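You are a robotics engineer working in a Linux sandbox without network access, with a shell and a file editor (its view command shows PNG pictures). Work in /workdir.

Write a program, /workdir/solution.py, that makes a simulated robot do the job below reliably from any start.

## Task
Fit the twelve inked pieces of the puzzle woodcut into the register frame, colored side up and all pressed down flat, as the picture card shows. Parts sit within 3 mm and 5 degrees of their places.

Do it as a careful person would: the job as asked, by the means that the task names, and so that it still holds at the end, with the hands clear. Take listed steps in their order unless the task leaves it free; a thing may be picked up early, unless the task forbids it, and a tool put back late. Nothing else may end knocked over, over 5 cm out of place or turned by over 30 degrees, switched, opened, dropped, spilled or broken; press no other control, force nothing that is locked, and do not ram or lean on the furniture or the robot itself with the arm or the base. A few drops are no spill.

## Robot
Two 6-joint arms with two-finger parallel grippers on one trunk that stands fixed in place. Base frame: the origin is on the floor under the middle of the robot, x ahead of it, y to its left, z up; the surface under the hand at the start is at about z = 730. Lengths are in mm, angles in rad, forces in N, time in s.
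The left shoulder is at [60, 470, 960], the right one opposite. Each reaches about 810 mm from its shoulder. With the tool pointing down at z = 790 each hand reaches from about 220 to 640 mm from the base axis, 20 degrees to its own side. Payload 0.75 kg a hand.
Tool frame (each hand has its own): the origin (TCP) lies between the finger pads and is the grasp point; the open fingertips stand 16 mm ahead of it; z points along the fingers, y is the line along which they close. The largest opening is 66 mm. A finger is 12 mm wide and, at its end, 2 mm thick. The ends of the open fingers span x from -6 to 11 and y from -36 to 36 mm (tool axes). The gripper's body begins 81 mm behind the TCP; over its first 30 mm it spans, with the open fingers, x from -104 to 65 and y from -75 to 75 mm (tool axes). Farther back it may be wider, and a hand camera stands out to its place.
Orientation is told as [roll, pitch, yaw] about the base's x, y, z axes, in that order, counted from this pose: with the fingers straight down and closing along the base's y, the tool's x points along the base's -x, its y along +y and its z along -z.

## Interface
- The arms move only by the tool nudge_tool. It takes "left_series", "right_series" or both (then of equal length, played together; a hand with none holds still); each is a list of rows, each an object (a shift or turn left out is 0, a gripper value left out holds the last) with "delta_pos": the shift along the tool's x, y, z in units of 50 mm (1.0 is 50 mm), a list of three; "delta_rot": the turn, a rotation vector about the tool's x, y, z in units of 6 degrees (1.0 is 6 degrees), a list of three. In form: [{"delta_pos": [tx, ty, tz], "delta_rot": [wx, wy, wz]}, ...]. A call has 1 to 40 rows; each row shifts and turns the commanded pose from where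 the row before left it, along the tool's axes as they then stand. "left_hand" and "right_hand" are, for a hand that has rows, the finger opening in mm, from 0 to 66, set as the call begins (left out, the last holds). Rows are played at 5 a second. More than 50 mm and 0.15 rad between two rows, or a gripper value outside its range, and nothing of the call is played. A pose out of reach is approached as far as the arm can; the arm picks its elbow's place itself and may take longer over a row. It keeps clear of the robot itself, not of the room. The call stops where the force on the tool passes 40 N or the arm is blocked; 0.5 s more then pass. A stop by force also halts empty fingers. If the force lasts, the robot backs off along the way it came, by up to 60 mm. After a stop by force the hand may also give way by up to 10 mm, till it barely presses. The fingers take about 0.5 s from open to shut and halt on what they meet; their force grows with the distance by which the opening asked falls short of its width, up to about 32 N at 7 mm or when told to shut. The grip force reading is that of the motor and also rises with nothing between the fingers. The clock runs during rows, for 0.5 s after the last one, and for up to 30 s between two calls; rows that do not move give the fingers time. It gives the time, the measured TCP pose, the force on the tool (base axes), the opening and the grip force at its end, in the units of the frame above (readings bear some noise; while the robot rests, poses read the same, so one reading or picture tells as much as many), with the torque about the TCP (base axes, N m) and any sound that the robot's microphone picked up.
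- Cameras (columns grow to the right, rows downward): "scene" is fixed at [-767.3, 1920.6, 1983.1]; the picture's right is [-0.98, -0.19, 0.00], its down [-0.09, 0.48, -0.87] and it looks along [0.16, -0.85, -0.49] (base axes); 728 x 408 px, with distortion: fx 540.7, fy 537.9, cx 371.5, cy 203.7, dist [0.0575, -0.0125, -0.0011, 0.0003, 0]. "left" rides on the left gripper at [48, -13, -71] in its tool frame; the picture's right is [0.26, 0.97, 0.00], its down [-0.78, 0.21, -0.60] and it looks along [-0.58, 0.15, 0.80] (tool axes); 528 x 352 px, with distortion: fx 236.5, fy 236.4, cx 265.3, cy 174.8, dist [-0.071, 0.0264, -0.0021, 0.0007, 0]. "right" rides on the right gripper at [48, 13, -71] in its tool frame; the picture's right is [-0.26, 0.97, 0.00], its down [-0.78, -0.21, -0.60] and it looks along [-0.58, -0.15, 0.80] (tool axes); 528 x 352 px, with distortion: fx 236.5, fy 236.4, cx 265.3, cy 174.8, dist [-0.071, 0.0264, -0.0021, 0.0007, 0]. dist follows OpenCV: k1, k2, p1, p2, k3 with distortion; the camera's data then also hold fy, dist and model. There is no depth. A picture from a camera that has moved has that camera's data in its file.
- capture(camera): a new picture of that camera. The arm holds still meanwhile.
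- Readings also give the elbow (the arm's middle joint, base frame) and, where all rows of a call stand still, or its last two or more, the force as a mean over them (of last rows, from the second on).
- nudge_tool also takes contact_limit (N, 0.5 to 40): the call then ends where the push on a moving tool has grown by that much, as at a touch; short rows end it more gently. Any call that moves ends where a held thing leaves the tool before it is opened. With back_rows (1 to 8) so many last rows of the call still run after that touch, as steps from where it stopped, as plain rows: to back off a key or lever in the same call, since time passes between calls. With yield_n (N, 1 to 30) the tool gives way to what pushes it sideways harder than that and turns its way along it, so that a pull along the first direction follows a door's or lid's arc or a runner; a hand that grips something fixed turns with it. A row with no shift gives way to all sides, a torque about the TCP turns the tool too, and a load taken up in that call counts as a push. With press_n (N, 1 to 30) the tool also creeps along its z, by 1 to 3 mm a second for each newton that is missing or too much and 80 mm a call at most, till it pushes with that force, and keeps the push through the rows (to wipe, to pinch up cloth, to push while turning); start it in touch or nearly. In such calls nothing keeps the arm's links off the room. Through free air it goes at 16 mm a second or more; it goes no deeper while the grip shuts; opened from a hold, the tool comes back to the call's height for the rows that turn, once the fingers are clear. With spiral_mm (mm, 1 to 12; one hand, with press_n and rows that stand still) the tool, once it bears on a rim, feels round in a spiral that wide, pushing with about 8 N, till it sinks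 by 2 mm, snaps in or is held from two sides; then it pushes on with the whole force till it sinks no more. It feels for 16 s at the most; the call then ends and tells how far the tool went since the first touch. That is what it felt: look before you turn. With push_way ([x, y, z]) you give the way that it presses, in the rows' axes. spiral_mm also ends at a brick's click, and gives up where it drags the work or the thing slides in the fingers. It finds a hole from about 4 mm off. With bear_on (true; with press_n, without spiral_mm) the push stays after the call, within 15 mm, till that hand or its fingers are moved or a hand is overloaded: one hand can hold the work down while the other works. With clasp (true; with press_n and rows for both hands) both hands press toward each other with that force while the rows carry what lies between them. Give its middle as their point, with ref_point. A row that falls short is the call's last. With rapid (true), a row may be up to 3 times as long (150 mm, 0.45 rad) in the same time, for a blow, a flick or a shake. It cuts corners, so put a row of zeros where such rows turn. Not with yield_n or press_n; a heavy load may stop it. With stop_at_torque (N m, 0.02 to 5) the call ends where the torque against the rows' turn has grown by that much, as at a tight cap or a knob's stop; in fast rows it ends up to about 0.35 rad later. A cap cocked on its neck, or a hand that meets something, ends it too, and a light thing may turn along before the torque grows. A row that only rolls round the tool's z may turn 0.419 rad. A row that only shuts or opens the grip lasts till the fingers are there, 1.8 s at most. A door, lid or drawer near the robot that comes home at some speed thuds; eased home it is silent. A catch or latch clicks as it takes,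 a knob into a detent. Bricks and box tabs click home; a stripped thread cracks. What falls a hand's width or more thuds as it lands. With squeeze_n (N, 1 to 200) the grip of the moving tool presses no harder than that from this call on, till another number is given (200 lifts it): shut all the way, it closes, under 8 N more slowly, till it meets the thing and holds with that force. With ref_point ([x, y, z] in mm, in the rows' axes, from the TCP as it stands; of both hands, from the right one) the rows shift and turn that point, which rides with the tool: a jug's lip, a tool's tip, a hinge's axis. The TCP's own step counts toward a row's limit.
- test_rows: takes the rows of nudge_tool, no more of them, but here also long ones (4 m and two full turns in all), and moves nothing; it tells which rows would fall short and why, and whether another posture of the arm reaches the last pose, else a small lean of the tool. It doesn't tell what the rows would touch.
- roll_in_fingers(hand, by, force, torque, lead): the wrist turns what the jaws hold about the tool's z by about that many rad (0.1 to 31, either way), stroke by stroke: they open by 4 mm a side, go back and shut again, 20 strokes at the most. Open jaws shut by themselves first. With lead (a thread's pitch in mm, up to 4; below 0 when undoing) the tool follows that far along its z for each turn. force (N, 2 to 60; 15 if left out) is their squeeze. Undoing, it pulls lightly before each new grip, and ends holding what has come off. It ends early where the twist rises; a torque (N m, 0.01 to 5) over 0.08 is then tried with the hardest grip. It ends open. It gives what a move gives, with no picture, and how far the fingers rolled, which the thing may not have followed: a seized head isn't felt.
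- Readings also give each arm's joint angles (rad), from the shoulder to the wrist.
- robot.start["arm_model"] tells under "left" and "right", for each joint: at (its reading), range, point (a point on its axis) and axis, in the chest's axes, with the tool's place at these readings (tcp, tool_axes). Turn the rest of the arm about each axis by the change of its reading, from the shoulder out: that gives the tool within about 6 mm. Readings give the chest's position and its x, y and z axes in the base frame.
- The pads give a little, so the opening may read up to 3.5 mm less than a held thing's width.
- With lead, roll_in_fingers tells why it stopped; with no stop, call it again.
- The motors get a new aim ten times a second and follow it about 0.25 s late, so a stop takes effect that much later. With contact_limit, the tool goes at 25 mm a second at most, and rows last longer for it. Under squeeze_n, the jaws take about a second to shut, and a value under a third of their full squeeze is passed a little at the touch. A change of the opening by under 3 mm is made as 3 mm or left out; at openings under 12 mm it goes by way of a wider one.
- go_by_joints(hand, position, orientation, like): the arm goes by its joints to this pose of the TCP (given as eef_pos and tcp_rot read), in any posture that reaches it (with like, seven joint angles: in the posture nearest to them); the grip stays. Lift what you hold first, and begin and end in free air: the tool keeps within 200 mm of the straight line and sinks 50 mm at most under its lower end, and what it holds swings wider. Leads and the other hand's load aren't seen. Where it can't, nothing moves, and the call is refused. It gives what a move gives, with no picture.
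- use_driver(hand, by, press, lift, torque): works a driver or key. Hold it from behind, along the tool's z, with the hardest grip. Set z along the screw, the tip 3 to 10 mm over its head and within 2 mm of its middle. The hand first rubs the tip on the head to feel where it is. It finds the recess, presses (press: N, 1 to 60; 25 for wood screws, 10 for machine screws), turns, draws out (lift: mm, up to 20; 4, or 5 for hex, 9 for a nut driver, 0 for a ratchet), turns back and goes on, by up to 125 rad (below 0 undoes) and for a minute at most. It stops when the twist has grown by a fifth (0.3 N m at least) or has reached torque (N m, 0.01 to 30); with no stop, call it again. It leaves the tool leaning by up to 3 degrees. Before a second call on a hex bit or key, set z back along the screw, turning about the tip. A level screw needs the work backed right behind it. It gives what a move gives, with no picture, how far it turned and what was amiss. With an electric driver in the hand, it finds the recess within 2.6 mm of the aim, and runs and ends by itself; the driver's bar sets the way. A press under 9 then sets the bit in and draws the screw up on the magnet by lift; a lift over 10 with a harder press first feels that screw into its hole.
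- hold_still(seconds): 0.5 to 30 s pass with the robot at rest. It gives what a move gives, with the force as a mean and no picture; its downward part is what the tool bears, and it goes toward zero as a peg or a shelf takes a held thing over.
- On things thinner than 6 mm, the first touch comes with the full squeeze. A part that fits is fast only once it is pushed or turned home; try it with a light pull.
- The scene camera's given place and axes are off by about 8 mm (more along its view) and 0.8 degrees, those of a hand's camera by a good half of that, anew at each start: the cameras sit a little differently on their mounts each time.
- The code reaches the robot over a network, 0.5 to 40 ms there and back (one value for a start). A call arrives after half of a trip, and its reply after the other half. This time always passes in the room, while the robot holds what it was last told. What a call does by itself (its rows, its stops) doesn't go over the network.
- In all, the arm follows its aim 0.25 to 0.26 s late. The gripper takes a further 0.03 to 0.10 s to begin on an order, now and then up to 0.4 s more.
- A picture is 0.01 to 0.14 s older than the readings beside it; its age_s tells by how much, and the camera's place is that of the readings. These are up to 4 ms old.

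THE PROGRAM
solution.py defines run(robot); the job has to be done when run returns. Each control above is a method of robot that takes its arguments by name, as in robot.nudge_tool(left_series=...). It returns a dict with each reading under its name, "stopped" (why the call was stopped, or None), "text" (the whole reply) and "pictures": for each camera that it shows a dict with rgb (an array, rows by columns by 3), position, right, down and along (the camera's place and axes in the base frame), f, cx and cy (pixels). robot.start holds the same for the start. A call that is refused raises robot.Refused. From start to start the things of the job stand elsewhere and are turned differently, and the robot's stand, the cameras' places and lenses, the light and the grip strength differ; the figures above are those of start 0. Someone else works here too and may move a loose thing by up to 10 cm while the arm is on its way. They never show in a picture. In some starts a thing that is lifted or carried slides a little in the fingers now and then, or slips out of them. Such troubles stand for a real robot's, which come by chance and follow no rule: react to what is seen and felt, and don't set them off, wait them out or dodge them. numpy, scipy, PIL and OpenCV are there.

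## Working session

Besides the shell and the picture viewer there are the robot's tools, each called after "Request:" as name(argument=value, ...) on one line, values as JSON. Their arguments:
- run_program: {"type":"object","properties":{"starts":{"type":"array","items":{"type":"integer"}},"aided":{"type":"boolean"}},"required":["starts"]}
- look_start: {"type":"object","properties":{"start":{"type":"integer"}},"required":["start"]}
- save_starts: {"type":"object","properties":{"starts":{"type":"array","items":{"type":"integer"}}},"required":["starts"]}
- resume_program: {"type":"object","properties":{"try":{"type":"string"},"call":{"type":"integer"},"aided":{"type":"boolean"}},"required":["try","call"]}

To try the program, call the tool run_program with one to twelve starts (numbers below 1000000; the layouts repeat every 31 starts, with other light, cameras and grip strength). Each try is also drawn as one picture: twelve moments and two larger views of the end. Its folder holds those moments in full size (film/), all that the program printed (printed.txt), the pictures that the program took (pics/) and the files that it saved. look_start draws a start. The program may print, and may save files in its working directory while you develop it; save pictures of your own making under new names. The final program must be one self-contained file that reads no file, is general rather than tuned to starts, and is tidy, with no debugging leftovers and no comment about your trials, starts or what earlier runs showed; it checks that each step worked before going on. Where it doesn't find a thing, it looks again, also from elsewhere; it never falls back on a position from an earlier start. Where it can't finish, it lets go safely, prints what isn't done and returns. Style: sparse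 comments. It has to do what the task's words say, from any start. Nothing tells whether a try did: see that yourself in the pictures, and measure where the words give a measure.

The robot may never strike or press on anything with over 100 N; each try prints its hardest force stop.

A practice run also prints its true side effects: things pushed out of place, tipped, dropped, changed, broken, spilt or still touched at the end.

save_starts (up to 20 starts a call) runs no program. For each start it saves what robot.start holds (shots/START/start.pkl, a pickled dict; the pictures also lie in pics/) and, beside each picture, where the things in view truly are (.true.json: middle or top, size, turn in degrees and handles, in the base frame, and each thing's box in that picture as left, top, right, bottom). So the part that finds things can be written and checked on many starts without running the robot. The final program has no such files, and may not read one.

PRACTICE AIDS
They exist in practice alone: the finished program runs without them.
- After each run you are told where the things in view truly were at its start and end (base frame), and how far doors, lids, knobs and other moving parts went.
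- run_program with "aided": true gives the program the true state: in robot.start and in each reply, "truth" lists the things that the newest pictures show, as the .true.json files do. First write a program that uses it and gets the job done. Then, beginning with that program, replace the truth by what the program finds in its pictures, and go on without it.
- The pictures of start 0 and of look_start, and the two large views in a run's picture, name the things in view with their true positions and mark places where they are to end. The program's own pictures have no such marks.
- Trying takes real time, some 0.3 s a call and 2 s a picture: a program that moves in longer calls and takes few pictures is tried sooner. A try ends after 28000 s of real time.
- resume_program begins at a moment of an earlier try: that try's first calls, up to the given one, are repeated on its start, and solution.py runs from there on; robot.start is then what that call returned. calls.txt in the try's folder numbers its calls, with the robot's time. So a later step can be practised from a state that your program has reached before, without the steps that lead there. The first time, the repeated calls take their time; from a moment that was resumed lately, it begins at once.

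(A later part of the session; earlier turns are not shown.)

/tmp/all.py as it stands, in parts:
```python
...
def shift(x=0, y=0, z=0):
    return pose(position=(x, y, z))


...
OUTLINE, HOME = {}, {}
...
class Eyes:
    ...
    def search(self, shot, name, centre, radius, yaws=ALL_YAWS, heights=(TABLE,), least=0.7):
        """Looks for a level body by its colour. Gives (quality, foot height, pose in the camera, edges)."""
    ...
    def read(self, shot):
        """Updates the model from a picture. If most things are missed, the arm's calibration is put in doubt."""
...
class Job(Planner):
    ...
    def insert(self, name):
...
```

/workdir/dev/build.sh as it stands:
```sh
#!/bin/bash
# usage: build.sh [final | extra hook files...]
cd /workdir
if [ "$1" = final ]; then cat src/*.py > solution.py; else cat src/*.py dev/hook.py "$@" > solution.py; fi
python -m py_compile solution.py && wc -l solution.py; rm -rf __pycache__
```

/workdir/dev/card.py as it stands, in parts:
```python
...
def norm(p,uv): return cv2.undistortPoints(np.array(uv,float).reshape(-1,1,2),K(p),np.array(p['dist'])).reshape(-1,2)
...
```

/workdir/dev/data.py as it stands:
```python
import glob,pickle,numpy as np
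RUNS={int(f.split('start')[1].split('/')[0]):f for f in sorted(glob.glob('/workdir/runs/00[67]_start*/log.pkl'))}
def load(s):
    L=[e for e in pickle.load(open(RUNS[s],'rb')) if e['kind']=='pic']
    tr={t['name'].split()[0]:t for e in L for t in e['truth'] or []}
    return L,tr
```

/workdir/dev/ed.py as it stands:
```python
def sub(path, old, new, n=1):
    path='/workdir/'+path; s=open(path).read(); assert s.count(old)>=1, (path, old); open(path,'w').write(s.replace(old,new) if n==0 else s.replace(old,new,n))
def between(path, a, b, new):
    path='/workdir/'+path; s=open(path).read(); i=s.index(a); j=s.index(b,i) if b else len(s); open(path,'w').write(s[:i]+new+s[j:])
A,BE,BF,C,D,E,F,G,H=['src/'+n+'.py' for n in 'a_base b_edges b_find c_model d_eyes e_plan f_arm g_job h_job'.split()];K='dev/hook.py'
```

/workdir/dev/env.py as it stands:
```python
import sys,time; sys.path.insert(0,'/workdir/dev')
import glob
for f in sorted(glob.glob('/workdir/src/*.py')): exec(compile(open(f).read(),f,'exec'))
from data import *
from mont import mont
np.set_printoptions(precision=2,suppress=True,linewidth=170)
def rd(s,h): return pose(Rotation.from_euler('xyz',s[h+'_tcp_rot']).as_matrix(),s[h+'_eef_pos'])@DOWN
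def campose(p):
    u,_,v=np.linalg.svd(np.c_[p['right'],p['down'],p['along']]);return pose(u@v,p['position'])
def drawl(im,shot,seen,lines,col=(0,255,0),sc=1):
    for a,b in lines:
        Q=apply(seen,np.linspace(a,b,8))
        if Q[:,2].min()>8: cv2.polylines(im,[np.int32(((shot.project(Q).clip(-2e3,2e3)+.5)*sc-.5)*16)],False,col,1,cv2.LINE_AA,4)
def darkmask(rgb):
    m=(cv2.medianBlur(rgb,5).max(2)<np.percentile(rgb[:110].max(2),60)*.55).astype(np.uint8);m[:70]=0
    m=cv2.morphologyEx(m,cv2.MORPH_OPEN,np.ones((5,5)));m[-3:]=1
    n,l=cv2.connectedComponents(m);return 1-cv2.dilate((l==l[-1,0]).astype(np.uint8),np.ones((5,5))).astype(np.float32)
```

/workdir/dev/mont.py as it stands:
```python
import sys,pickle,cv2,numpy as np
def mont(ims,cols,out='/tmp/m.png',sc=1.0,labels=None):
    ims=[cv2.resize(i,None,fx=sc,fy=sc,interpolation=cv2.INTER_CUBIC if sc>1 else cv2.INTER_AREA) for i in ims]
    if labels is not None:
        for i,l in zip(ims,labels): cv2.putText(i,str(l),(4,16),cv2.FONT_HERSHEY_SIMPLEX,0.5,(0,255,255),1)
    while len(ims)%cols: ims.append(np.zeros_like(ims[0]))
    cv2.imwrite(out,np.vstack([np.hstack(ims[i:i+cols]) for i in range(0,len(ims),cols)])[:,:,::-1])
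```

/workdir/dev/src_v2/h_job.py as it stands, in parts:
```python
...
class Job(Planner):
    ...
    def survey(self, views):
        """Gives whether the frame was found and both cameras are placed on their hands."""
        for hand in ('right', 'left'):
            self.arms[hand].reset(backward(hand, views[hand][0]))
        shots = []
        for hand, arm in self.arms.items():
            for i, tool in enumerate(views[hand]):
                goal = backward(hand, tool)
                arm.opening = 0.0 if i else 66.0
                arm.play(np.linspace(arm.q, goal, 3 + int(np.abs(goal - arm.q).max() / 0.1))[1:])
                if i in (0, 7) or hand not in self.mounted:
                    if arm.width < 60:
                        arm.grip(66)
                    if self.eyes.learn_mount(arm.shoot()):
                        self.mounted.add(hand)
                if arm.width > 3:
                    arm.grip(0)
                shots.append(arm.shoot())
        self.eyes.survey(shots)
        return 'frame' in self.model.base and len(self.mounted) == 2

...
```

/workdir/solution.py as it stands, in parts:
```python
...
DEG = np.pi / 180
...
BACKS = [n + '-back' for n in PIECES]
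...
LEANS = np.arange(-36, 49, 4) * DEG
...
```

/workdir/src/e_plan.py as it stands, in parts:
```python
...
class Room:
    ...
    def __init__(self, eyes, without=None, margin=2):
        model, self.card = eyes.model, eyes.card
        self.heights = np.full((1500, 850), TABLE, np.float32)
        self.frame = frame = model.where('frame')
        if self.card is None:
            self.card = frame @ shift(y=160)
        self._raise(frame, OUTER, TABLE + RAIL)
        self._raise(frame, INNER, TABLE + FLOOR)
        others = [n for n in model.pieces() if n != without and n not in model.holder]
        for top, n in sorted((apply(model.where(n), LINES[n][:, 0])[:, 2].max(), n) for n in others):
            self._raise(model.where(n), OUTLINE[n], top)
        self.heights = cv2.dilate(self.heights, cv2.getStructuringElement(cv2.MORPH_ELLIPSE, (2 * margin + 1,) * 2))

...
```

```bash
cd /workdir/dev; python - <<'E'
from ed import *
sub(H,'''"""Gives whether the frame was found and both cameras are placed on their hands."""''','''"""Gives whether frame and card were found and both cameras are placed on their hands."""''')
sub(H,"        return 'frame' in self.model.base and len(self.mounted) == 2","        return 'frame' in self.model.base and self.eyes.card is not None and len(self.mounted) == 2")
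sub(E,'''        if self.card is None:
            self.card = frame @ shift(y=160)''','''        if self.card is None:
            # Unseen, it might stand anywhere behind the frame: all of that is kept clear.
            self.card = frame @ shift(y=160)''')
E
cd /workdir; diff -U1 <(cat dev/src_v1/*.py) <(cat src/*.py) | grep -v '^-' | cut -c1-125 | sed -n 1,140p; python - <<'E'
import pickle,glob
n=0
for f in sorted(glob.glob('/workdir/runs/04[23]*/log.pkl')+glob.glob('/workdir/runs/053*/log.pkl')):
    L=[e for e in pickle.load(open(f,'rb')) if e['kind']=='pic'];n+=1
    if L[-1]['card'] is None: print('no card',f)
print(n)
E
```

```text
+++ /dev/fd/62	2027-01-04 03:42:01.875590157 +0000
@@ -164,2 +164,9 @@
 
+# A piece that lies face down counts as a body of its own, with the bare back as its face.
+OVER = shift(z=THICK) @ turn(1, np.pi)
+BACKS = [n + '-back' for n in PIECES]
+REVERSE = dict(zip(PIECES + BACKS, BACKS + PIECES))
+for _name in PIECES:
+    OUTLINE[REVERSE[_name]], HOME[REVERSE[_name]] = OUTLINE[_name][::-1] * (-1, 1), HOME[_name]
+
 
@@ -287,6 +294,6 @@
 
+LINES = {n: segments(OUTLINE[n], THICK) for n in OUTLINE}
 LINES['frame'] = np.r_[segments(OUTER, RAIL), segments(INNER[::-1], RAIL)]
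+FACE = {n: face_points(OUTLINE[n], THICK, 3) for n in OUTLINE}
+MIDDLE = {n: FACE[n].mean(0) for n in OUTLINE}
 FACE['frame'] = lifted(np.r_[rim(grown(INNER, 7), 5), rim(grown(INNER, 13), 5)], RAIL)
@@ -460,2 +467,3 @@
     'frame': ((15, 62), (0.13, 0.66), (0.55, 2)),
+    **dict.fromkeys(BACKS, ((34, 85), (0.07, 0.45), (0.85, 2))),
 }
@@ -479,5 +487,10 @@
 
+def brightened(rgb, gamma):
+    """Colours of a face in the shade as they would be in full light."""
+    return rgb if gamma == 1 else 255 * (rgb / 255) ** gamma
+
+
+def evidence(shot, grey, name, gamma=1):
     """+1 where the picture shows that body's ink, -1 where not. Grey is told from the table by its hatching."""
+    match = ink_match(brightened(cv2.medianBlur(shot.rgb, 3), gamma), grey, name).astype(np.uint8)
     if name == 'grey':
@@ -503,21 +516,23 @@
 
+def stands(name, tilts):
+    """Poses in which a piece stands on its side or leans steeply, its face toward x and over the origin.
+
+    Each comes with its footing: how far the side reaches past the piece's middle.
+    """
     hull, middle = cv2.convexHull(np.float32(OUTLINE[name]))[:, 0], MIDDLE[name]
+    for (a, b, out), tilt in product(zip(hull, np.roll(hull, -1, 0), normals(hull)), tilts):
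+        m = turn(1, tilt * DEG) @ turn(2, -np.arctan2(out[1], out[0])) @ shift(*-a)
+        yield min(np.array([middle[:2] - a, b - middle[:2]]) @ unit(b - a)), shift(*-apply(m, middle)[:2]) @ m
+
+
+def standing_candidates(shot, camera, name, signs, wood, places):
+    """Best poses of a piece that stands on its side at one of these places, by its face and its wooden sides."""
+    def shown(image, points):
+        return shot.sample(image, shot.project(apply(inverse(camera), points)))
+
+    face, ring, solid, found = FACE[name][::3], rim(grown(OUTLINE[name], 3), 6), np.maximum(signs, wood), []
+    rings = np.stack([lifted(ring, THICK), lifted(ring, 0 if name in BACKS else THICK)], 1)
+    for stand in (m for footing, m in stands(name, (90, 70, 50)) if footing > 0):
+        spots = places[shown(signs, places[:, None] + apply(stand, face) * (0, 0, 1)).mean(1) > 0.3]
+        for yaw in ALL_YAWS[::2]:
             m = turn(2, yaw) @ stand
@@ -525,5 +540,7 @@
             if len(facing):
+                score = (shown(signs, facing + apply(m, face)).mean(1)
+                         + 0.5 * (shown(solid, facing + apply(m, face * (1, 1, 0))).mean(1) - 1)
+                         - 0.7 * shown(signs, facing[:, None] + apply(m, rings)).min(2).mean(1))
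                 found.append((score.max(), shift(*facing[score.argmax(), 0]) @ m))
+    return sorted((one for one in found if one[0] > 0.6), key=lambda one: -one[0])[:4]
 
@@ -582,2 +599,3 @@
         self.slot = {n: slice(48 + 6 * i, 54 + 6 * i) for i, n in enumerate(BODIES)}
+        self.slot.update({n: self.slot[REVERSE[n]] for n in BACKS})
         self.x = np.zeros(48 + 6 * len(BODIES))
@@ -623,2 +641,5 @@
 
+    def pieces(self):
+        return [n for n in self.base if n != 'frame']
+
     def _tool_rate(self, hand):
@@ -669,2 +690,3 @@
             self.holder.pop(name, None)
+        self.base.pop(REVERSE.get(name), None)
         self.base[name] = where
@@ -723,3 +745,6 @@
 PLAIN = {'grey': 0.84, 'blue': 0.85, 'red': 0.85, 'green': 0.92, 'teal': 0.95, 'brown': 0.95}
+SHADES = (0.65, 0.4)
+STEEP = 42 * DEG
 DISTINCT = ('black', 'orange', 'pink', 'purple', 'yellow', 'green', 'brown')
+DULL = ['grey', 'white'] + BACKS
 
@@ -763,4 +788,4 @@
         level = model.where(name)[2, 3] if name in model.base else TABLE + FLOOR + THICK
+        for other in model.pieces():
+            if other == name or name in model.holder:
                 continue
@@ -771,2 +796,7 @@
 
+    def is_gap(self, shot, name, edges):
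+        """Whether these edges mostly belong to other bodies: the frame's floor between them looks like a back."""
+        theirs = np.concatenate([np.zeros((1, 2))] + [e.pixels for n, (_, e) in shot.seen.items() if n != name])
+        return np.mean(np.linalg.norm(edges.pixels[:, None] - theirs, axis=2).min(1) < 5) > 0.5
+
     def quality(self, shot, name, fitted, free):
@@ -775,3 +805,3 @@
         colours, grey = shot.colours(fitted[0], FACE[name], free)[1], self.grey[shot.hand]
+        if len(colours) < 8 or (name in BACKS and self.is_gap(shot, name, fitted[1])):
             return 0
@@ -779,2 +809,4 @@
             inked = np.ptp(np.median(colours, 0) / grey) < 0.2
+        elif tilt_of(self.model.camera(shot.hand) @ fitted[0]) > STEEP:
+            inked = np.any([ink_match(brightened(colours, g), grey, name) for g in (1,) + SHADES], 0).mean() > 0.3
         else:
@@ -792,5 +824,5 @@
 
+    def signs(self, shot, name, free, gammas=(1,)):
         """Evidence of a body's ink, leaving out the card and other pieces that are seen whole."""
+        signs = np.max([evidence(shot, self.grey[shot.hand], name, gamma) for gamma in gammas], 0) * free
         for other, (seen, edges) in shot.seen.items():
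@@ -871,9 +903,8 @@
 
+    def find_standing(self, shot, name, places):
+        """Looks for a piece on its side. Its face then gets less light, which makes pale inks look like the table."""
+        camera, wood = self.model.camera(shot.hand), self.signs(shot, BACKS[0], shot.free, (1,) + SHADES)
+        gammas = (1,) if name in DULL else SHADES
+        faces = [wood] if name in BACKS else [self.signs(shot, name, shot.free, [gamma]) for gamma in gammas]
+        around = [m for signs in faces for _, m in standing_candidates(shot, camera, name, signs, wood, places)]
         return bool(around) and self.refit(shot, name, spread(2, 2, 6, 3), around, 8)
@@ -999,2 +1030,3 @@
 TRUNK = 168.0
+KNOWN = np.array([170, 400])  # Farther than this from the frame's middle, the table may end or hold other things.
 LEANS = np.arange(-36, 49, 4) * DEG
@@ -1064,6 +1096,7 @@
     def __init__(self, name):
+        # Turning a piece over takes a firm pinch and a hand that leans far back.
+        rows, (care, leans) = [], (4, LEANS - 8 * DEG) if name in BACKS else (1, LEANS)
         for cost, middle, width in pinches(name):
             for flip in (0, np.pi):
+                for lean in leans:
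                     depth = 6.0 - 2.5 * abs(np.sin(lean))
@@ -1072,3 +1105,3 @@
                     awkward = (lean / (20 * DEG)) ** 2 if lean > 0 else (lean / (36 * DEG)) ** 2
+                    rows.append((care * cost + awkward, tool, width))
         self.cost, self.tool, self.width = map(np.array, zip(*rows))
@@ -1077,2 +1110,8 @@
6
```

```bash
cd /workdir/dev; python - <<'E'
from ed import *
sub(E,'''        rows, (care, leans) = [], (4, LEANS - 8 * DEG) if name in BACKS else (1, LEANS)
''','''        care, leans = (4, LEANS - 8 * DEG) if name in BACKS else (1, LEANS)
        rows = []
''')
E
cd /workdir; rm -rf dev/src_v2; cp -r src dev/src_v2; dev/build.sh final; grep -nE "truth|open\(|pickle|print\(|import " solution.py; grep -nE "^\s*#|  # " solution.py | cut -c1-150; ls runs/053_start680 runs/044_start20; ls runs | sed 's/.*start//' | sort -n | uniq | tail -5
```

```text
2291 solution.py
6:from collections import Counter
7:from contextlib import suppress
8:from itertools import product
10:import cv2
11:import numpy as np
12:from scipy.ndimage import minimum_filter1d
13:from scipy.spatial.transform import Rotation
679:    def reopen(self):
1014:        model.reopen()
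2283:            print(f'Not in place: {", ".join(left)}. Last trouble: {self.last_trouble}')
2285:            print('All twelve pieces lie in their places, pressed flat.')
18:# ---------------------------------------------------------------- poses
90:# ---------------------------------------------------------------- outlines
133:# ---------------------------------------------------------------- the puzzle
142:# The block as the picture card shows it: x to the right, y up, 180 x 135.
165:# A piece that lies face down counts as a body of its own, with the bare back as its face.
184:# ---------------------------------------------------------------- the arms
227:# ---------------------------------------------------------------- pictures and edges
229:NEAR = 150  # Within this distance of the camera, things lie in the hand's shadow.
384:# ---------------------------------------------------------------- fingers
386:# One finger in tool axes, with y counted from half the opening.
451:# ---------------------------------------------------------------- finding things by colour
453:# Hue (degrees), saturation and brightness, with the table's grey as white.
583:# ---------------------------------------------------------------- what is known
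740:# ---------------------------------------------------------------- reading pictures
744:# Share of an outline that is plain ink: carved lines and weak contrast break it.
751:# The card's face in its own axes (x right, y up the slope), and the scale and middle of its drawing.
1027:# ---------------------------------------------------------------- grasps and room
1031:KNOWN = np.array([170, 400])  # Farther than this from the frame's middle, the table may end or hold other things.
1097:        # Turning a piece over takes a firm pinch and a hand that leans far back.
1105:                    # A positive lean lowers the camera and flattens its view.
1138:    # The shoulder may meet its stop before its reading does.
1154:            # Unseen, it might stand anywhere behind the frame: all of that is kept clear.
1196:# ---------------------------------------------------------------- moving
1403:# ---------------------------------------------------------------- planning
1707:            # Walls on both sides of the corner centre the piece as it is pushed into them.
1718:# ---------------------------------------------------------------- the job
1753:    # -- getting about
1768:    # -- looking
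1848:                # Much else has the colour of bare wood, so a second look has to bear it out.
1902:    # -- handling
2219:            # A stop changes the commanded pose of the parked arm too.
runs/044_start20:
calls.txt
film
film.png
pics
printed.txt
solution.py

runs/053_start680:
calls.txt
film
film.png
log.pkl
notes.txt
pics
printed.txt
solution.py
676
677
678
679
680
```

Request:
run_program(starts=[30,1003,2017,3041,4059,5077,6091,7103,8121,9137])

```text
start 30: the program ran to its end; ended at 772 s after 501 calls; force stops 0; side effects: none; picture: runs/054_start30/film.png
truly, at the start (base frame, mm): grey woodcut piece middle [390.0, 258.0, 739.0], turned -28.0 degrees; blue woodcut piece middle [634.0, 31.0, 739.0], turned -83.0 degrees; teal woodcut piece middle [614.0, -138.0, 739.0], turned -68.0 degrees; green woodcut piece middle [287.0, -104.0, 739.0], turned 103.0 degrees; brown woodcut piece middle [500.0, -156.0, 739.0], turned 66.0 degrees; yellow woodcut piece middle [365.0, 126.0, 739.0], turned -99.0 degrees; white woodcut piece middle [354.0, 43.0, 739.0], turned 116.0 degrees; pink woodcut piece middle [367.0, -239.0, 739.0], turned 179.0 degrees; red woodcut piece middle [503.0, 242.0, 739.0], turned -1.0 degrees; black woodcut piece middle [619.0, 139.0, 739.0], turned -97.0 degrees; purple woodcut piece middle [360.0, 409.0, 739.0], turned 93.0 degrees; orange woodcut piece middle [585.0, 332.0, 739.0], turned -84.0 degrees; scrap tray middle [400.0, 560.0, 745.0], turned -90.0 degrees
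truly, at the end (base frame, mm): grey woodcut piece middle [431.0, 103.0, 748.0], turned -90.0 degrees; blue woodcut piece middle [424.0, 40.0, 748.0], turned -90.0 degrees; teal woodcut piece middle [437.0, -23.0, 748.0], turned -90.0 degrees; green woodcut piece middle [457.0, 91.0, 748.0], turned -90.0 degrees; yellow woodcut piece middle [487.0, -24.0, 748.0], turned -90.0 degrees; white woodcut piece middle [494.0, 24.0, 748.0], turned -90.0 degrees; pink woodcut piece middle [493.0, 66.0, 748.0], turned -90.0 degrees; red woodcut piece middle [507.0, 97.0, 748.0], turned -90.0 degrees; black woodcut piece middle [513.0, 114.0, 748.0], turned -90.0 degrees; purple woodcut piece middle [525.0, 59.0, 748.0], turned -90.0 degrees; orange woodcut piece middle [520.0, -12.0, 748.0], turned -90.0 degrees; scrap tray middle [400.0, 560.0, 745.0], turned -90.0 degrees; knurled end nut middle [600.0, 660.0, 738.0], turned -90.0 degrees; roller handle middle [610.0, 740.0, 752.0], turned -90.0 degrees; roller spindle middle [430.0, 850.0, 846.0], turned -90.0 degrees
All twelve pieces lie in their places, pressed flat.

start 1003: the program ran to its end; ended at 659 s after 430 calls; force stops 0; side effects: none; picture: runs/054_start1003/film.png
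truly, at the start (base frame, mm): grey woodcut piece middle [429.0, 449.0, 739.0], turned -39.0 degrees; blue woodcut piece middle [296.0, 147.0, 739.0], turned -49.0 degrees; teal woodcut piece middle [564.0, -166.0, 739.0], turned -115.0 degrees; green woodcut piece middle [563.0, 3.0, 739.0], turned -149.0 degrees; brown woodcut piece middle [480.0, -143.0, 739.0], turned -119.0 degrees; yellow woodcut piece middle [306.0, 28.0, 739.0], turned -50.0 degrees; white woodcut piece middle [379.0, -156.0, 739.0], turned 68.0 degrees; pink woodcut piece middle [527.0, -269.0, 739.0], turned -36.0 degrees; red woodcut piece middle [298.0, 361.0, 739.0], turned -98.0 degrees; black woodcut piece middle [380.0, -49.0, 739.0], turned 91.0 degrees; purple woodcut piece middle [278.0, 241.0, 739.0], turned 103.0 degrees; orange woodcut piece middle [544.0, 286.0, 739.0], turned 73.0 degrees
truly, at the end (base frame, mm): grey woodcut piece middle [381.0, 153.0, 748.0], turned -90.0 degrees; blue woodcut piece middle [374.0, 89.0, 748.0], turned -90.0 degrees; teal woodcut piece middle [387.0, 28.0, 748.0], turned -90.0 degrees; green woodcut piece middle [407.0, 141.0, 748.0], turned -90.0 degrees; brown woodcut piece middle [395.0, 77.0, 748.0], turned -90.0 degrees; yellow woodcut piece middle [437.0, 26.0, 748.0], turned -90.0 degrees; white woodcut piece middle [444.0, 74.0, 748.0], turned -90.0 degrees; pink woodcut piece middle [443.0, 115.0, 748.0], turned -89.0 degrees; red woodcut piece middle [455.0, 146.0, 748.0], turned -91.0 degrees; black woodcut piece middle [464.0, 164.0, 748.0], turned -90.0 degrees; purple woodcut piece middle [475.0, 108.0, 748.0], turned -90.0 degrees; orange woodcut piece middle [471.0, 38.0, 748.0], turned -90.0 degrees; scrap tray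 middle [350.0, 610.0, 745.0], turned -90.0 degrees; knurled end nut middle [550.0, 710.0, 738.0], turned -90.0 degrees; roller handle middle [560.0, 790.0, 752.0], turned -90.0 degrees
All twelve pieces lie in their places, pressed flat.

start 2017: the program ran to its end; ended at 718 s after 456 calls; force stops 0; side effects: none; picture: runs/054_start2017/film.png
truly, at the start (base frame, mm): grey woodcut piece middle [586.0, 78.0, 739.0], turned 58.0 degrees; blue woodcut piece middle [336.0, 180.0, 739.0], turned -15.0 degrees; teal woodcut piece middle [594.0, -176.0, 739.0], turned 169.0 degrees; green woodcut piece middle [304.0, 47.0, 739.0], turned -110.0 degrees; brown woodcut piece middle [563.0, -51.0, 739.0], turned 167.0 degrees; yellow woodcut piece middle [481.0, 412.0, 739.0], turned -127.0 degrees; white woodcut piece middle [392.0, -141.0, 739.0], turned 146.0 degrees; pink woodcut piece middle [352.0, -278.0, 739.0], turned 61.0 degrees; red woodcut piece middle [597.0, 319.0, 739.0], turned -26.0 degrees; black woodcut piece middle [484.0, -207.0, 739.0], turned 140.0 degrees; purple woodcut piece middle [320.0, 313.0, 739.0], turned 0.0 degrees; orange woodcut piece middle [549.0, 219.0, 739.0], turned 44.0 degrees
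truly, at the end (base frame, mm): grey woodcut piece middle [381.0, 103.0, 748.0], turned -90.0 degrees; blue woodcut piece middle [374.0, 40.0, 748.0], turned -90.0 degrees; teal woodcut piece middle [387.0, -22.0, 748.0], turned -90.0 degrees; green woodcut piece middle [407.0, 91.0, 748.0], turned -90.0 degrees; brown woodcut piece middle [395.0, 28.0, 748.0], turned -90.0 degrees; yellow woodcut piece middle [437.0, -24.0, 748.0], turned -90.0 degrees; white woodcut piece middle [443.0, 24.0, 748.0], turned -90.0 degrees; pink woodcut piece middle [444.0, 67.0, 748.0], turned -91.0 degrees; red woodcut piece middle [455.0, 97.0, 748.0], turned -91.0 degrees; black woodcut piece middle [464.0, 114.0, 748.0], turned -90.0 degrees; purple woodcut piece middle [475.0, 59.0, 748.0], turned -90.0 degrees; orange woodcut piece middle [470.0, -12.0, 748.0], turned -90.0 degrees; scrap tray middle [350.0, 560.0, 745.0], turned -90.0 degrees; knurled end nut middle [550.0, 660.0, 738.0], turned -90.0 degrees; roller handle middle [560.0, 740.0, 752.0], turned -90.0 degrees
All twelve pieces lie in their places, pressed flat.

start 3041: the program ran to its end; ended at 670 s after 441 calls; force stops 0; side effects: none; picture: runs/054_start3041/film.png
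truly, at the start (base frame, mm): grey woodcut piece middle [473.0, 137.0, 739.0], turned -139.0 degrees; blue woodcut piece middle [337.0, 325.0, 739.0], turned 87.0 degrees; teal woodcut piece middle [560.0, -59.0, 739.0], turned 159.0 degrees; green woodcut piece middle [376.0, -310.0, 739.0], turned -168.0 degrees; brown woodcut piece middle [405.0, -228.0, 739.0], turned 7.0 degrees; yellow woodcut piece middle [355.0, 172.0, 739.0], turned 80.0 degrees; white woodcut piece middle [433.0, -155.0, 739.0], turned 73.0 degrees; pink woodcut piece middle [490.0, -333.0, 739.0], turned -71.0 degrees; red woodcut piece middle [564.0, 93.0, 739.0], turned -168.0 degrees; black woodcut piece middle [309.0, -128.0, 739.0], turned 169.0 degrees; purple woodcut piece middle [248.0, 48.0, 739.0], turned -65.0 degrees; orange woodcut piece middle [466.0, 309.0, 739.0], turned -149.0 degrees
truly, at the end (base frame, mm): grey woodcut piece middle [381.0, 53.0, 748.0], turned -90.0 degrees; blue woodcut piece middle [374.0, -10.0, 748.0], turned -90.0 degrees; teal woodcut piece middle [387.0, -73.0, 748.0], turned -90.0 degrees; green woodcut piece middle [407.0, 41.0, 748.0], turned -90.0 degrees; brown woodcut piece middle [395.0, -22.0, 748.0], turned -90.0 degrees; yellow woodcut piece middle [436.0, -74.0, 748.0], turned -90.0 degrees; white woodcut piece middle [444.0, -25.0, 748.0], turned -91.0 degrees; red woodcut piece middle [455.0, 48.0, 748.0], turned -90.0 degrees; black woodcut piece middle [464.0, 64.0, 748.0], turned -90.0 degrees; purple woodcut piece middle [475.0, 9.0, 748.0], turned -90.0 degrees; orange woodcut piece middle [471.0, -62.0, 748.0], turned -90.0 degrees; scrap tray middle [350.0, 510.0, 745.0], turned -90.0 degrees; knurled end nut middle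 [550.0, 610.0, 738.0], turned -90.0 degrees; roller handle middle [560.0, 690.0, 752.0], turned -90.0 degrees; roller spindle middle [380.0, 800.0, 846.0], turned -90.0 degrees
All twelve pieces lie in their places, pressed flat.

start 4059: the program ran to its end; ended at 870 s after 545 calls; force stops 0; side effects: none; picture: runs/054_start4059/film.png
truly, at the start (base frame, mm): grey woodcut piece middle [461.0, 185.0, 739.0], turned 4.0 degrees; blue woodcut piece middle [620.0, 166.0, 739.0], turned -124.0 degrees; teal woodcut piece middle [654.0, -140.0, 739.0], turned -116.0 degrees; green woodcut piece middle [342.0, -110.0, 739.0], turned 93.0 degrees; brown woodcut piece middle [392.0, -225.0, 739.0], turned 157.0 degrees; yellow woodcut piece middle [369.0, 178.0, 739.0], turned -12.0 degrees; white woodcut piece middle [499.0, -278.0, 739.0], turned 18.0 degrees; pink woodcut piece middle [645.0, 52.0, 739.0], turned -128.0 degrees; red woodcut piece middle [358.0, 274.0, 739.0], turned -31.0 degrees; black woodcut piece middle [299.0, 11.0, 739.0], turned -177.0 degrees; purple woodcut piece middle [336.0, 387.0, 739.0], turned 21.0 degrees; orange woodcut piece middle [690.0, 346.0, 739.0], turned -116.0 degrees
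truly, at the end (base frame, mm): grey woodcut piece middle [431.0, 53.0, 748.0], turned -90.0 degrees; teal woodcut piece middle [437.0, -73.0, 748.0], turned -90.0 degrees; green woodcut piece middle [457.0, 41.0, 748.0], turned -90.0 degrees; brown woodcut piece middle [445.0, -24.0, 748.0], turned -91.0 degrees; yellow woodcut piece middle [487.0, -73.0, 748.0], turned -90.0 degrees; white woodcut piece middle [496.0, -25.0, 748.0], turned -92.0 degrees; pink woodcut piece middle [494.0, 17.0, 748.0], turned -90.0 degrees; red woodcut piece middle [505.0, 47.0, 748.0], turned -90.0 degrees; black woodcut piece middle [513.0, 64.0, 748.0], turned -90.0 degrees; purple woodcut piece middle [525.0, 9.0, 748.0], turned -90.0 degrees; orange woodcut piece middle [521.0, -62.0, 748.0], turned -90.0 degrees; scrap tray middle [400.0, 510.0, 745.0], turned -90.0 degrees; knurled end nut middle [600.0, 610.0, 738.0], turned -90.0 degrees; roller handle middle [610.0, 690.0, 752.0], turned -90.0 degrees; roller spindle middle [430.0, 800.0, 846.0], turned -90.0 degrees
All twelve pieces lie in their places, pressed flat.

start 5077: the program ran to its end; ended at 976 s after 576 calls; force stops 0; side effects: none; picture: runs/054_start5077/film.png
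truly, at the start (base frame, mm): grey woodcut piece middle [581.0, 289.0, 739.0], turned -98.0 degrees; blue woodcut piece middle [616.0, -47.0, 739.0], turned 66.0 degrees; teal woodcut piece middle [323.0, -101.0, 739.0], turned 83.0 degrees; green woodcut piece middle [354.0, -202.0, 739.0], turned 126.0 degrees; brown woodcut piece middle [513.0, -328.0, 739.0], turned 15.0 degrees; yellow woodcut piece middle [360.0, 190.0, 739.0], turned 49.0 degrees; white woodcut piece middle [388.0, -331.0, 739.0], turned 56.0 degrees; pink woodcut piece middle [658.0, -321.0, 739.0], turned 100.0 degrees; red woodcut piece middle [618.0, -204.0, 739.0], turned 87.0 degrees; black woodcut piece middle [508.0, -261.0, 739.0], turned 100.0 degrees; purple woodcut piece middle [473.0, 308.0, 739.0], turned 1.0 degrees; orange woodcut piece middle [553.0, 201.0, 739.0], turned 15.0 degrees
truly, at the end (base frame, mm): grey woodcut piece middle [431.0, 53.0, 748.0], turned -90.0 degrees; blue woodcut piece middle [424.0, -11.0, 748.0], turned -90.0 degrees; teal woodcut piece middle [437.0, -73.0, 748.0], turned -90.0 degrees; green woodcut piece middle [457.0, 41.0, 748.0], turned -90.0 degrees; brown woodcut piece middle [445.0, -23.0, 748.0], turned -89.0 degrees; yellow woodcut piece middle [487.0, -73.0, 748.0], turned -90.0 degrees; white woodcut piece middle [496.0, -26.0, 748.0], turned -90.0 degrees; pink woodcut piece middle [491.0, 15.0, 748.0], turned -90.0 degrees; red woodcut piece middle [505.0, 47.0, 748.0], turned -90.0 degrees; black woodcut piece middle [514.0, 63.0, 748.0], turned -90.0 degrees; purple woodcut piece middle [525.0, 10.0, 748.0], turned -90.0 degrees; orange woodcut piece middle [521.0, -62.0, 748.0], turned -90.0 degrees; scrap tray middle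 [400.0, 510.0, 745.0], turned -90.0 degrees; knurled end nut middle [600.0, 610.0, 738.0], turned -90.0 degrees; roller handle middle [610.0, 690.0, 752.0], turned -90.0 degrees
All twelve pieces lie in their places, pressed flat.

start 6091: the program ran to its end; ended at 732 s after 460 calls; force stops 0; side effects: none; picture: runs/054_start6091/film.png
truly, at the start (base frame, mm): grey woodcut piece middle [465.0, 413.0, 739.0], turned 102.0 degrees; blue woodcut piece middle [380.0, 226.0, 739.0], turned -163.0 degrees; teal woodcut piece middle [486.0, -150.0, 739.0], turned -127.0 degrees; green woodcut piece middle [311.0, -89.0, 739.0], turned -12.0 degrees; brown woodcut piece middle [636.0, -220.0, 739.0], turned 139.0 degrees; yellow woodcut piece middle [394.0, 319.0, 739.0], turned 118.0 degrees; white woodcut piece middle [526.0, -60.0, 739.0], turned -10.0 degrees; pink woodcut piece middle [455.0, -238.0, 739.0], turned 93.0 degrees; red woodcut piece middle [558.0, 188.0, 739.0], turned -41.0 degrees; black woodcut piece middle [294.0, 14.0, 739.0], turned -34.0 degrees; purple woodcut piece middle [324.0, 462.0, 739.0], turned -95.0 degrees; orange woodcut piece middle [558.0, 378.0, 739.0], turned -121.0 degrees; picture card middle [743.0, 136.0, 863.0], turned -89.0 degrees; scrap tray middle [350.0, 610.0, 745.0], turned -90.0 degrees
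truly, at the end (base frame, mm): grey woodcut piece middle [381.0, 153.0, 748.0], turned -90.0 degrees; blue woodcut piece middle [374.0, 89.0, 748.0], turned -90.0 degrees; teal woodcut piece middle [387.0, 27.0, 748.0], turned -90.0 degrees; green woodcut piece middle [407.0, 140.0, 748.0], turned -90.0 degrees; brown woodcut piece middle [395.0, 77.0, 748.0], turned -90.0 degrees; yellow woodcut piece middle [438.0, 26.0, 748.0], turned -90.0 degrees; white woodcut piece middle [444.0, 73.0, 748.0], turned -90.0 degrees; pink woodcut piece middle [442.0, 116.0, 748.0], turned -89.0 degrees; red woodcut piece middle [455.0, 147.0, 748.0], turned -89.0 degrees; black woodcut piece middle [464.0, 164.0, 748.0], turned -90.0 degrees; purple woodcut piece middle [475.0, 109.0, 748.0], turned -90.0 degrees; orange woodcut piece middle [471.0, 38.0, 748.0], turned -90.0 degrees; scrap tray middle [350.0, 610.0, 745.0], turned -90.0 degrees; knurled end nut middle [550.0, 710.0, 738.0], turned -90.0 degrees
All twelve pieces lie in their places, pressed flat.

start 7103: the program ran to its end; ended at 942 s after 559 calls; force stops 0; side effects: none; picture: runs/054_start7103/film.png
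truly, at the start (base frame, mm): grey woodcut piece middle [345.0, 51.0, 739.0], turned 61.0 degrees; blue woodcut piece middle [609.0, -51.0, 739.0], turned 100.0 degrees; green woodcut piece middle [352.0, -231.0, 739.0], turned 16.0 degrees; brown woodcut piece middle [449.0, -350.0, 739.0], turned -49.0 degrees; yellow woodcut piece middle [539.0, 189.0, 739.0], turned -93.0 degrees; white woodcut piece middle [335.0, -110.0, 739.0], turned 77.0 degrees; pink woodcut piece middle [539.0, -339.0, 739.0], turned 19.0 degrees; red woodcut piece middle [617.0, 157.0, 739.0], turned 158.0 degrees; black woodcut piece middle [341.0, -384.0, 739.0], turned 80.0 degrees; purple woodcut piece middle [380.0, 234.0, 739.0], turned -72.0 degrees; orange woodcut piece middle [333.0, 359.0, 739.0], turned -25.0 degrees
truly, at the end (base frame, mm): grey woodcut piece middle [431.0, 53.0, 748.0], turned -90.0 degrees; blue woodcut piece middle [424.0, -10.0, 748.0], turned -90.0 degrees; teal woodcut piece middle [437.0, -72.0, 748.0], turned -90.0 degrees; green woodcut piece middle [457.0, 41.0, 748.0], turned -90.0 degrees; brown woodcut piece middle [445.0, -22.0, 748.0], turned -89.0 degrees; yellow woodcut piece middle [488.0, -73.0, 748.0], turned -90.0 degrees; white woodcut piece middle [495.0, -25.0, 748.0], turned -90.0 degrees; red woodcut piece middle [506.0, 47.0, 748.0], turned -90.0 degrees; black woodcut piece middle [513.0, 64.0, 748.0], turned -90.0 degrees; purple woodcut piece middle [525.0, 8.0, 748.0], turned -90.0 degrees; orange woodcut piece middle [521.0, -61.0, 748.0], turned -90.0 degrees; scrap tray middle [400.0, 510.0, 745.0], turned -90.0 degrees; knurled end nut middle [600.0, 610.0, 738.0], turned -90.0 degrees; roller handle middle [610.0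, 690.0, 752.0], turned -90.0 degrees; roller spindle middle [430.0, 800.0, 846.0], turned -90.0 degrees
All twelve pieces lie in their places, pressed flat.

start 8121: the program ran to its end; ended at 766 s after 474 calls; force stops 0; side effects: none; picture: runs/054_start8121/film.png
truly, at the start (base frame, mm): grey woodcut piece middle [390.0, 258.0, 739.0], turned -28.0 degrees; blue woodcut piece middle [634.0, 31.0, 739.0], turned -83.0 degrees; teal woodcut piece middle [614.0, -138.0, 739.0], turned -68.0 degrees; green woodcut piece middle [287.0, -104.0, 739.0], turned 103.0 degrees; brown woodcut piece middle [500.0, -156.0, 739.0], turned 66.0 degrees; yellow woodcut piece middle [365.0, 126.0, 739.0], turned -99.0 degrees; white woodcut piece middle [354.0, 43.0, 739.0], turned 116.0 degrees; pink woodcut piece middle [367.0, -239.0, 739.0], turned 179.0 degrees; red woodcut piece middle [503.0, 242.0, 739.0], turned -1.0 degrees; black woodcut piece middle [619.0, 139.0, 739.0], turned -97.0 degrees; purple woodcut piece middle [360.0, 409.0, 739.0], turned 93.0 degrees; orange woodcut piece middle [585.0, 332.0, 739.0], turned -84.0 degrees; scrap tray middle [400.0, 560.0, 745.0], turned -90.0 degrees
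truly, at the end (base frame, mm): grey woodcut piece middle [431.0, 103.0, 748.0], turned -90.0 degrees; blue woodcut piece middle [424.0, 40.0, 748.0], turned -90.0 degrees; teal woodcut piece middle [437.0, -22.0, 748.0], turned -90.0 degrees; green woodcut piece middle [457.0, 91.0, 748.0], turned -90.0 degrees; brown woodcut piece middle [445.0, 26.0, 748.0], turned -87.0 degrees; yellow woodcut piece middle [488.0, -24.0, 748.0], turned -90.0 degrees; white woodcut piece middle [495.0, 25.0, 748.0], turned -90.0 degrees; pink woodcut piece middle [494.0, 66.0, 748.0], turned -89.0 degrees; red woodcut piece middle [505.0, 97.0, 748.0], turned -90.0 degrees; black woodcut piece middle [514.0, 114.0, 748.0], turned -90.0 degrees; purple woodcut piece middle [525.0, 60.0, 748.0], turned -90.0 degrees; orange woodcut piece middle [521.0, -12.0, 748.0], turned -90.0 degrees; scrap tray middle [400.0, 560.0, 745.0], turned -90.0 degrees; knurled end nut middle [600.0, 660.0, 738.0], turned -90.0 degrees; roller handle middle [610.0, 740.0, 752.0], turned -90.0 degrees; roller spindle middle [430.0, 850.0, 846.0], turned -90.0 degrees
All twelve pieces lie in their places, pressed flat.

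start 9137: the program ran to its end; ended at 716 s after 475 calls; force stops 0; side effects: none; picture: runs/054_start9137/film.png
truly, at the start (base frame, mm): grey woodcut piece middle [370.0, 459.0, 739.0], turned -151.0 degrees; blue woodcut piece middle [440.0, 372.0, 739.0], turned 87.0 degrees; teal woodcut piece middle [356.0, -92.0, 739.0], turned 178.0 degrees; green woodcut piece middle [551.0, -124.0, 739.0], turned -83.0 degrees; brown woodcut piece middle [339.0, -246.0, 739.0], turned -144.0 degrees; yellow woodcut piece middle [344.0, 302.0, 739.0], turned -136.0 degrees; white woodcut piece middle [271.0, -107.0, 739.0], turned -118.0 degrees; pink woodcut piece middle [556.0, -263.0, 739.0], turned 14.0 degrees; red woodcut piece middle [541.0, 396.0, 739.0], turned -6.0 degrees; black woodcut piece middle [588.0, -24.0, 739.0], turned 21.0 degrees; purple woodcut piece middle [519.0, 508.0, 739.0], turned 109.0 degrees; orange woodcut piece middle [566.0, 197.0, 739.0], turned 154.0 degrees; scrap tray middle [350.0, 610.0, 745.0], turned -90.0 degrees
truly, at the end (base frame, mm): grey woodcut piece middle [381.0, 152.0, 748.0], turned -90.0 degrees; blue woodcut piece middle [374.0, 89.0, 748.0], turned -90.0 degrees; teal woodcut piece middle [387.0, 28.0, 748.0], turned -90.0 degrees; green woodcut piece middle [408.0, 140.0, 748.0], turned -90.0 degrees; brown woodcut piece middle [396.0, 77.0, 748.0], turned -90.0 degrees; yellow woodcut piece middle [438.0, 26.0, 748.0], turned -90.0 degrees; white woodcut piece middle [446.0, 74.0, 748.0], turned -91.0 degrees; pink woodcut piece middle [443.0, 116.0, 748.0], turned -89.0 degrees; red woodcut piece middle [457.0, 147.0, 748.0], turned -90.0 degrees; black woodcut piece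 middle [463.0, 164.0, 748.0], turned -90.0 degrees; purple woodcut piece middle [475.0, 110.0, 748.0], turned -90.0 degrees; orange woodcut piece middle [471.0, 38.0, 748.0], turned -90.0 degrees; scrap tray middle [350.0, 610.0, 745.0], turned -90.0 degrees; knurled end nut middle [550.0, 710.0, 738.0], turned -90.0 degrees; roller handle middle [560.0, 790.0, 752.0], turned -90.0 degrees
All twelve pieces lie in their places, pressed flat.
```

```bash
cd /workdir/dev; cat > /tmp/chk.py <<'E'
import sys; sys.path.insert(0,'/workdir/dev')
from env import *
N='grey blue teal green brown yellow white pink red black purple orange'.split()
R={30:((480,40),'431 103 424 40 437 -23 457 91 x x 487 -24 494 24 493 66 507 97 513 114 525 59 520 -12'),
1003:((430,90),'381 153 374 89 387 28 407 141 395 77 437 26 444 74 443 115 455 146 464 164 475 108 471 38'),
2017:((430,40),'381 103 374 40 387 -22 407 91 395 28 437 -24 443 24 444 67 455 97 464 114 475 59 470 -12'),
3041:((430,-10),'381 53 374 -10 387 -73 407 41 395 -22 436 -74 444 -25 x x 455 48 464 64 475 9 471 -62'),
4059:((480,-10),'431 53 x x 437 -73 457 41 445 -24 487 -73 496 -25 494 17 505 47 513 64 525 9 521 -62'),
5077:((480,-10),'431 53 424 -11 437 -73 457 41 445 -23 487 -73 496 -26 491 15 505 47 514 63 525 10 521 -62'),
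6091:((430,90),'381 153 374 89 387 27 407 140 395 77 438 26 444 73 442 116 455 147 464 164 475 109 471 38'),
7103:((480,-10),'431 53 424 -10 437 -72 457 41 445 -22 488 -73 495 -25 x x 506 47 513 64 525 8 521 -61'),
8121:((480,40),'431 103 424 40 437 -22 457 91 445 26 488 -24 495 25 494 66 505 97 514 114 525 60 521 -12'),
9137:((430,90),'381 152 374 89 387 28 408 140 396 77 438 26 446 74 443 116 457 147 463 164 475 110 471 38')}
for s,((fx,fy),t) in R.items():
    v=np.array([np.nan if a=='x' else float(a) for a in t.split()]).reshape(12,2)
    d=np.linalg.norm(v-[(fx+HOME[n][1],fy-HOME[n][0]) for n in N],axis=1);print(s,'max off %.1f'%np.nanmax(d),N[np.nanargmax(d)])
E
python /tmp/chk.py; cd ../runs; for d in 054_*; do echo "$d: $(grep -n go_by_joints $d/calls.txt | cut -d: -f1 | tr '\n' ' ') pics $(ls $d/pics | grep -c png)"; done; head -5 054_start30/calls.txt; ls 054_start30/pics | tail -4; cat ../dev/m3.py
```

```text
30 max off 1.7 green
1003 max off 1.7 green
2017 max off 2.6 pink
3041 max off 2.5 red
4059 max off 2.6 pink
5077 max off 1.8 white
6091 max off 2.1 white
7103 max off 1.8 brown
8121 max off 1.9 pink
9137 max off 1.8 white
054_start1003: 1 2  pics 131
054_start2017: 1 2  pics 136
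054_start30: 1 2  pics 151
054_start3041: 1 2  pics 134
054_start4059: 1 2  pics 160
054_start5077: 1 2  pics 169
054_start6091: 1 2  pics 138
054_start7103: 1 2 177 223  pics 161
054_start8121: 1 2 97 123  pics 139
054_start9137: 1 2  pics 143
1 3.3 s go_by_joints
2 4.4 s go_by_joints
3 5.7 s nudge_tool
4 5.7 s capture
5 7.3 s nudge_tool
545_left.json
545_left.png
547_left.json
547_left.png
import sys,glob,cv2,numpy as np,os
run=sys.argv[1];ims=[]
for n in sys.argv[2:]:
    f=glob.glob(f'/workdir/runs/{run}/pics/{int(n):03d}_*.png')[0];im=cv2.imread(f);cv2.putText(im,os.path.basename(f),(5,15),0,0.5,(0,0,255),1);ims.append(im)
c=int(os.environ.get('COLS',3))
while len(ims)%c: ims.append(ims[0]*0)
cv2.imwrite('/tmp/m.png',np.vstack([np.hstack(ims[i:i+c]) for i in range(0,len(ims),c)]))
```

```bash
cd /workdir/dev; cat > /tmp/chk2.py <<'E'
import sys,re; sys.path.insert(0,'/workdir/dev')
from env import *
from collections import defaultdict
Dd=defaultdict(list);En=[]
for f in sorted(glob.glob('/workdir/runs/0[345]*/notes.txt')):
    if int(f.split('/')[3][:3])<36: continue
    e=[]
    for l in open(f):
        m=re.search(r'RELEASED (\w+) off \[([^\]]*)\]\s+true \[([^\]]*)\] yaw (\S+) tilt 0',l)
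        if m:
            n=m[1];o=np.array(m[2].split(),float);t=np.array(m[3].split(),float)
            if t[2]!=748 or np.abs(o[:2]).max()>5: continue
            c=t[:2]-(HOME[n][1]+o[1],-HOME[n][0]-o[0]);c-=(380,-60);c-=50*np.round(c/50);Dd[n].append(c)
        m=re.search(r'end (\w+) off \[([^\]]*)\]',l)
        if m: e.append(np.hypot(*np.array(m[2].split(),float)[:2]))
    if len(e)==12 and 'PRESS' in open(f).read(): En.append(max(e))
for n,v in Dd.items(): v=np.array(v);print(n,len(v),'bias',v.mean(0),'sd beyond rounding',np.sqrt(np.maximum(v.var(0)-1/12,0)),'max',np.abs(v-v.mean(0)).max(0), 'nominal',HOME[n][1].round(2),-HOME[n][0].round(2))
print(len(En),np.percentile(En,[10,50,75,90,100]))
E
python /tmp/chk2.py; python -c "
import json,glob
f=sorted(glob.glob('/workdir/shots/*/pics/*.true.json')+glob.glob('/workdir/shots/*/*.true.json')+glob.glob('/workdir/start0/pics/*.true.json'))
print(len(f))
if f: print(open(f[0]).read()[:600])"
```

```text
grey 36 bias [0.02 0.29] sd beyond rounding [0.   0.22] max [0.49 0.73] nominal -48.53 62.04
blue 35 bias [0.12 0.1 ] sd beyond rounding [0.28 0.27] max [1.59 0.62] nominal -55.5 -0.98
teal 35 bias [ 0.15 -0.05] sd beyond rounding [0.   0.18] max [0.65 0.67] nominal -42.5 -62.01
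green 33 bias [0.11 0.03] sd beyond rounding [0.18 0.16] max [0.74 0.58] nominal -21.57 50.09
brown 34 bias [ 0.24 -0.02] sd beyond rounding [0.35 0.2 ] max [1.45 0.99] nominal -33.49 -12.98
orange 33 bias [ 0.08 -0.15] sd beyond rounding [0. 0.] max [0.53 0.59] nominal 40.39 -51.04
yellow 34 bias [0.2  0.02] sd beyond rounding [0.16 0.17] max [0.69 0.58] nominal 6.99 -63.0
purple 33 bias [0.08 0.02] sd beyond rounding [0.  0.2] max [0.49 0.58] nominal 44.11 19.07
black 33 bias [0.16 0.03] sd beyond rounding [0.25 0.3 ] max [0.93 0.93] nominal 33.07 73.0
white 35 bias [0.07 0.1 ] sd beyond rounding [0.05 0.  ] max [0.48 0.6 ] nominal 14.45 -15.0
red 35 bias [0.03 0.06] sd beyond rounding [0.17 0.09] max [0.65 0.66] nominal 26.42 56.0
pink 34 bias [0.1 0. ] sd beyond rounding [0.17 0.14] max [0.83 0.62] nominal 12.43 24.97
23 [1.58 1.79 1.85 1.91 2.2 ]
60
{"time_s": 0.0, "things": [{"name": "grey woodcut piece", "centre": [437.0, 214.0, 739.0], "size": [55.0, 37.0, 18.0], "yaw": 118.0, "tilt": 0, "foot_top_z": [730.0, 748.0]}, {"name": "blue woodcut piece", "centre": [582.0, 196.0, 739.0], "size": [77.0, 23.0, 18.0], "yaw": -131.0, "tilt": 0, "foot_top_z": [730.0, 748.0], "box": [309, 197, 332, 225]}, {"name": "teal woodcut piece", "centre": [616.0, -275.0, 739.0], "size": [55.0, 49.0, 18.0], "yaw": -171.0, "tilt": 0, "foot_top_z": [730.0, 748.0]}, {"name": "green woodcut piece", "centre": [499.0, -248.0, 739.0], "size": [79.0, 51.0, 18.0], "ya
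```

```bash
cd /workdir; python - <<'E'
import glob,cv2,numpy as np
ims=[]
for s in (30,1003,2017,3041,4059,5077,6091,7103,8121,9137):
    F=sorted(glob.glob(f'/workdir/runs/054_start{s}/pics/*.png'))
    for f in (F[-1],F[-2],F[-8]):
        im=cv2.imread(f)[:190].copy();cv2.putText(im,f'{s} '+f.split('/')[-1][:3],(200,180),0,0.6,(0,255,255),2);ims.append(im)
cv2.imwrite('/tmp/m.png',np.vstack([np.hstack(ims[i:i+3]) for i in range(0,len(ims),3)]))
E
```

```text
(no output)
```

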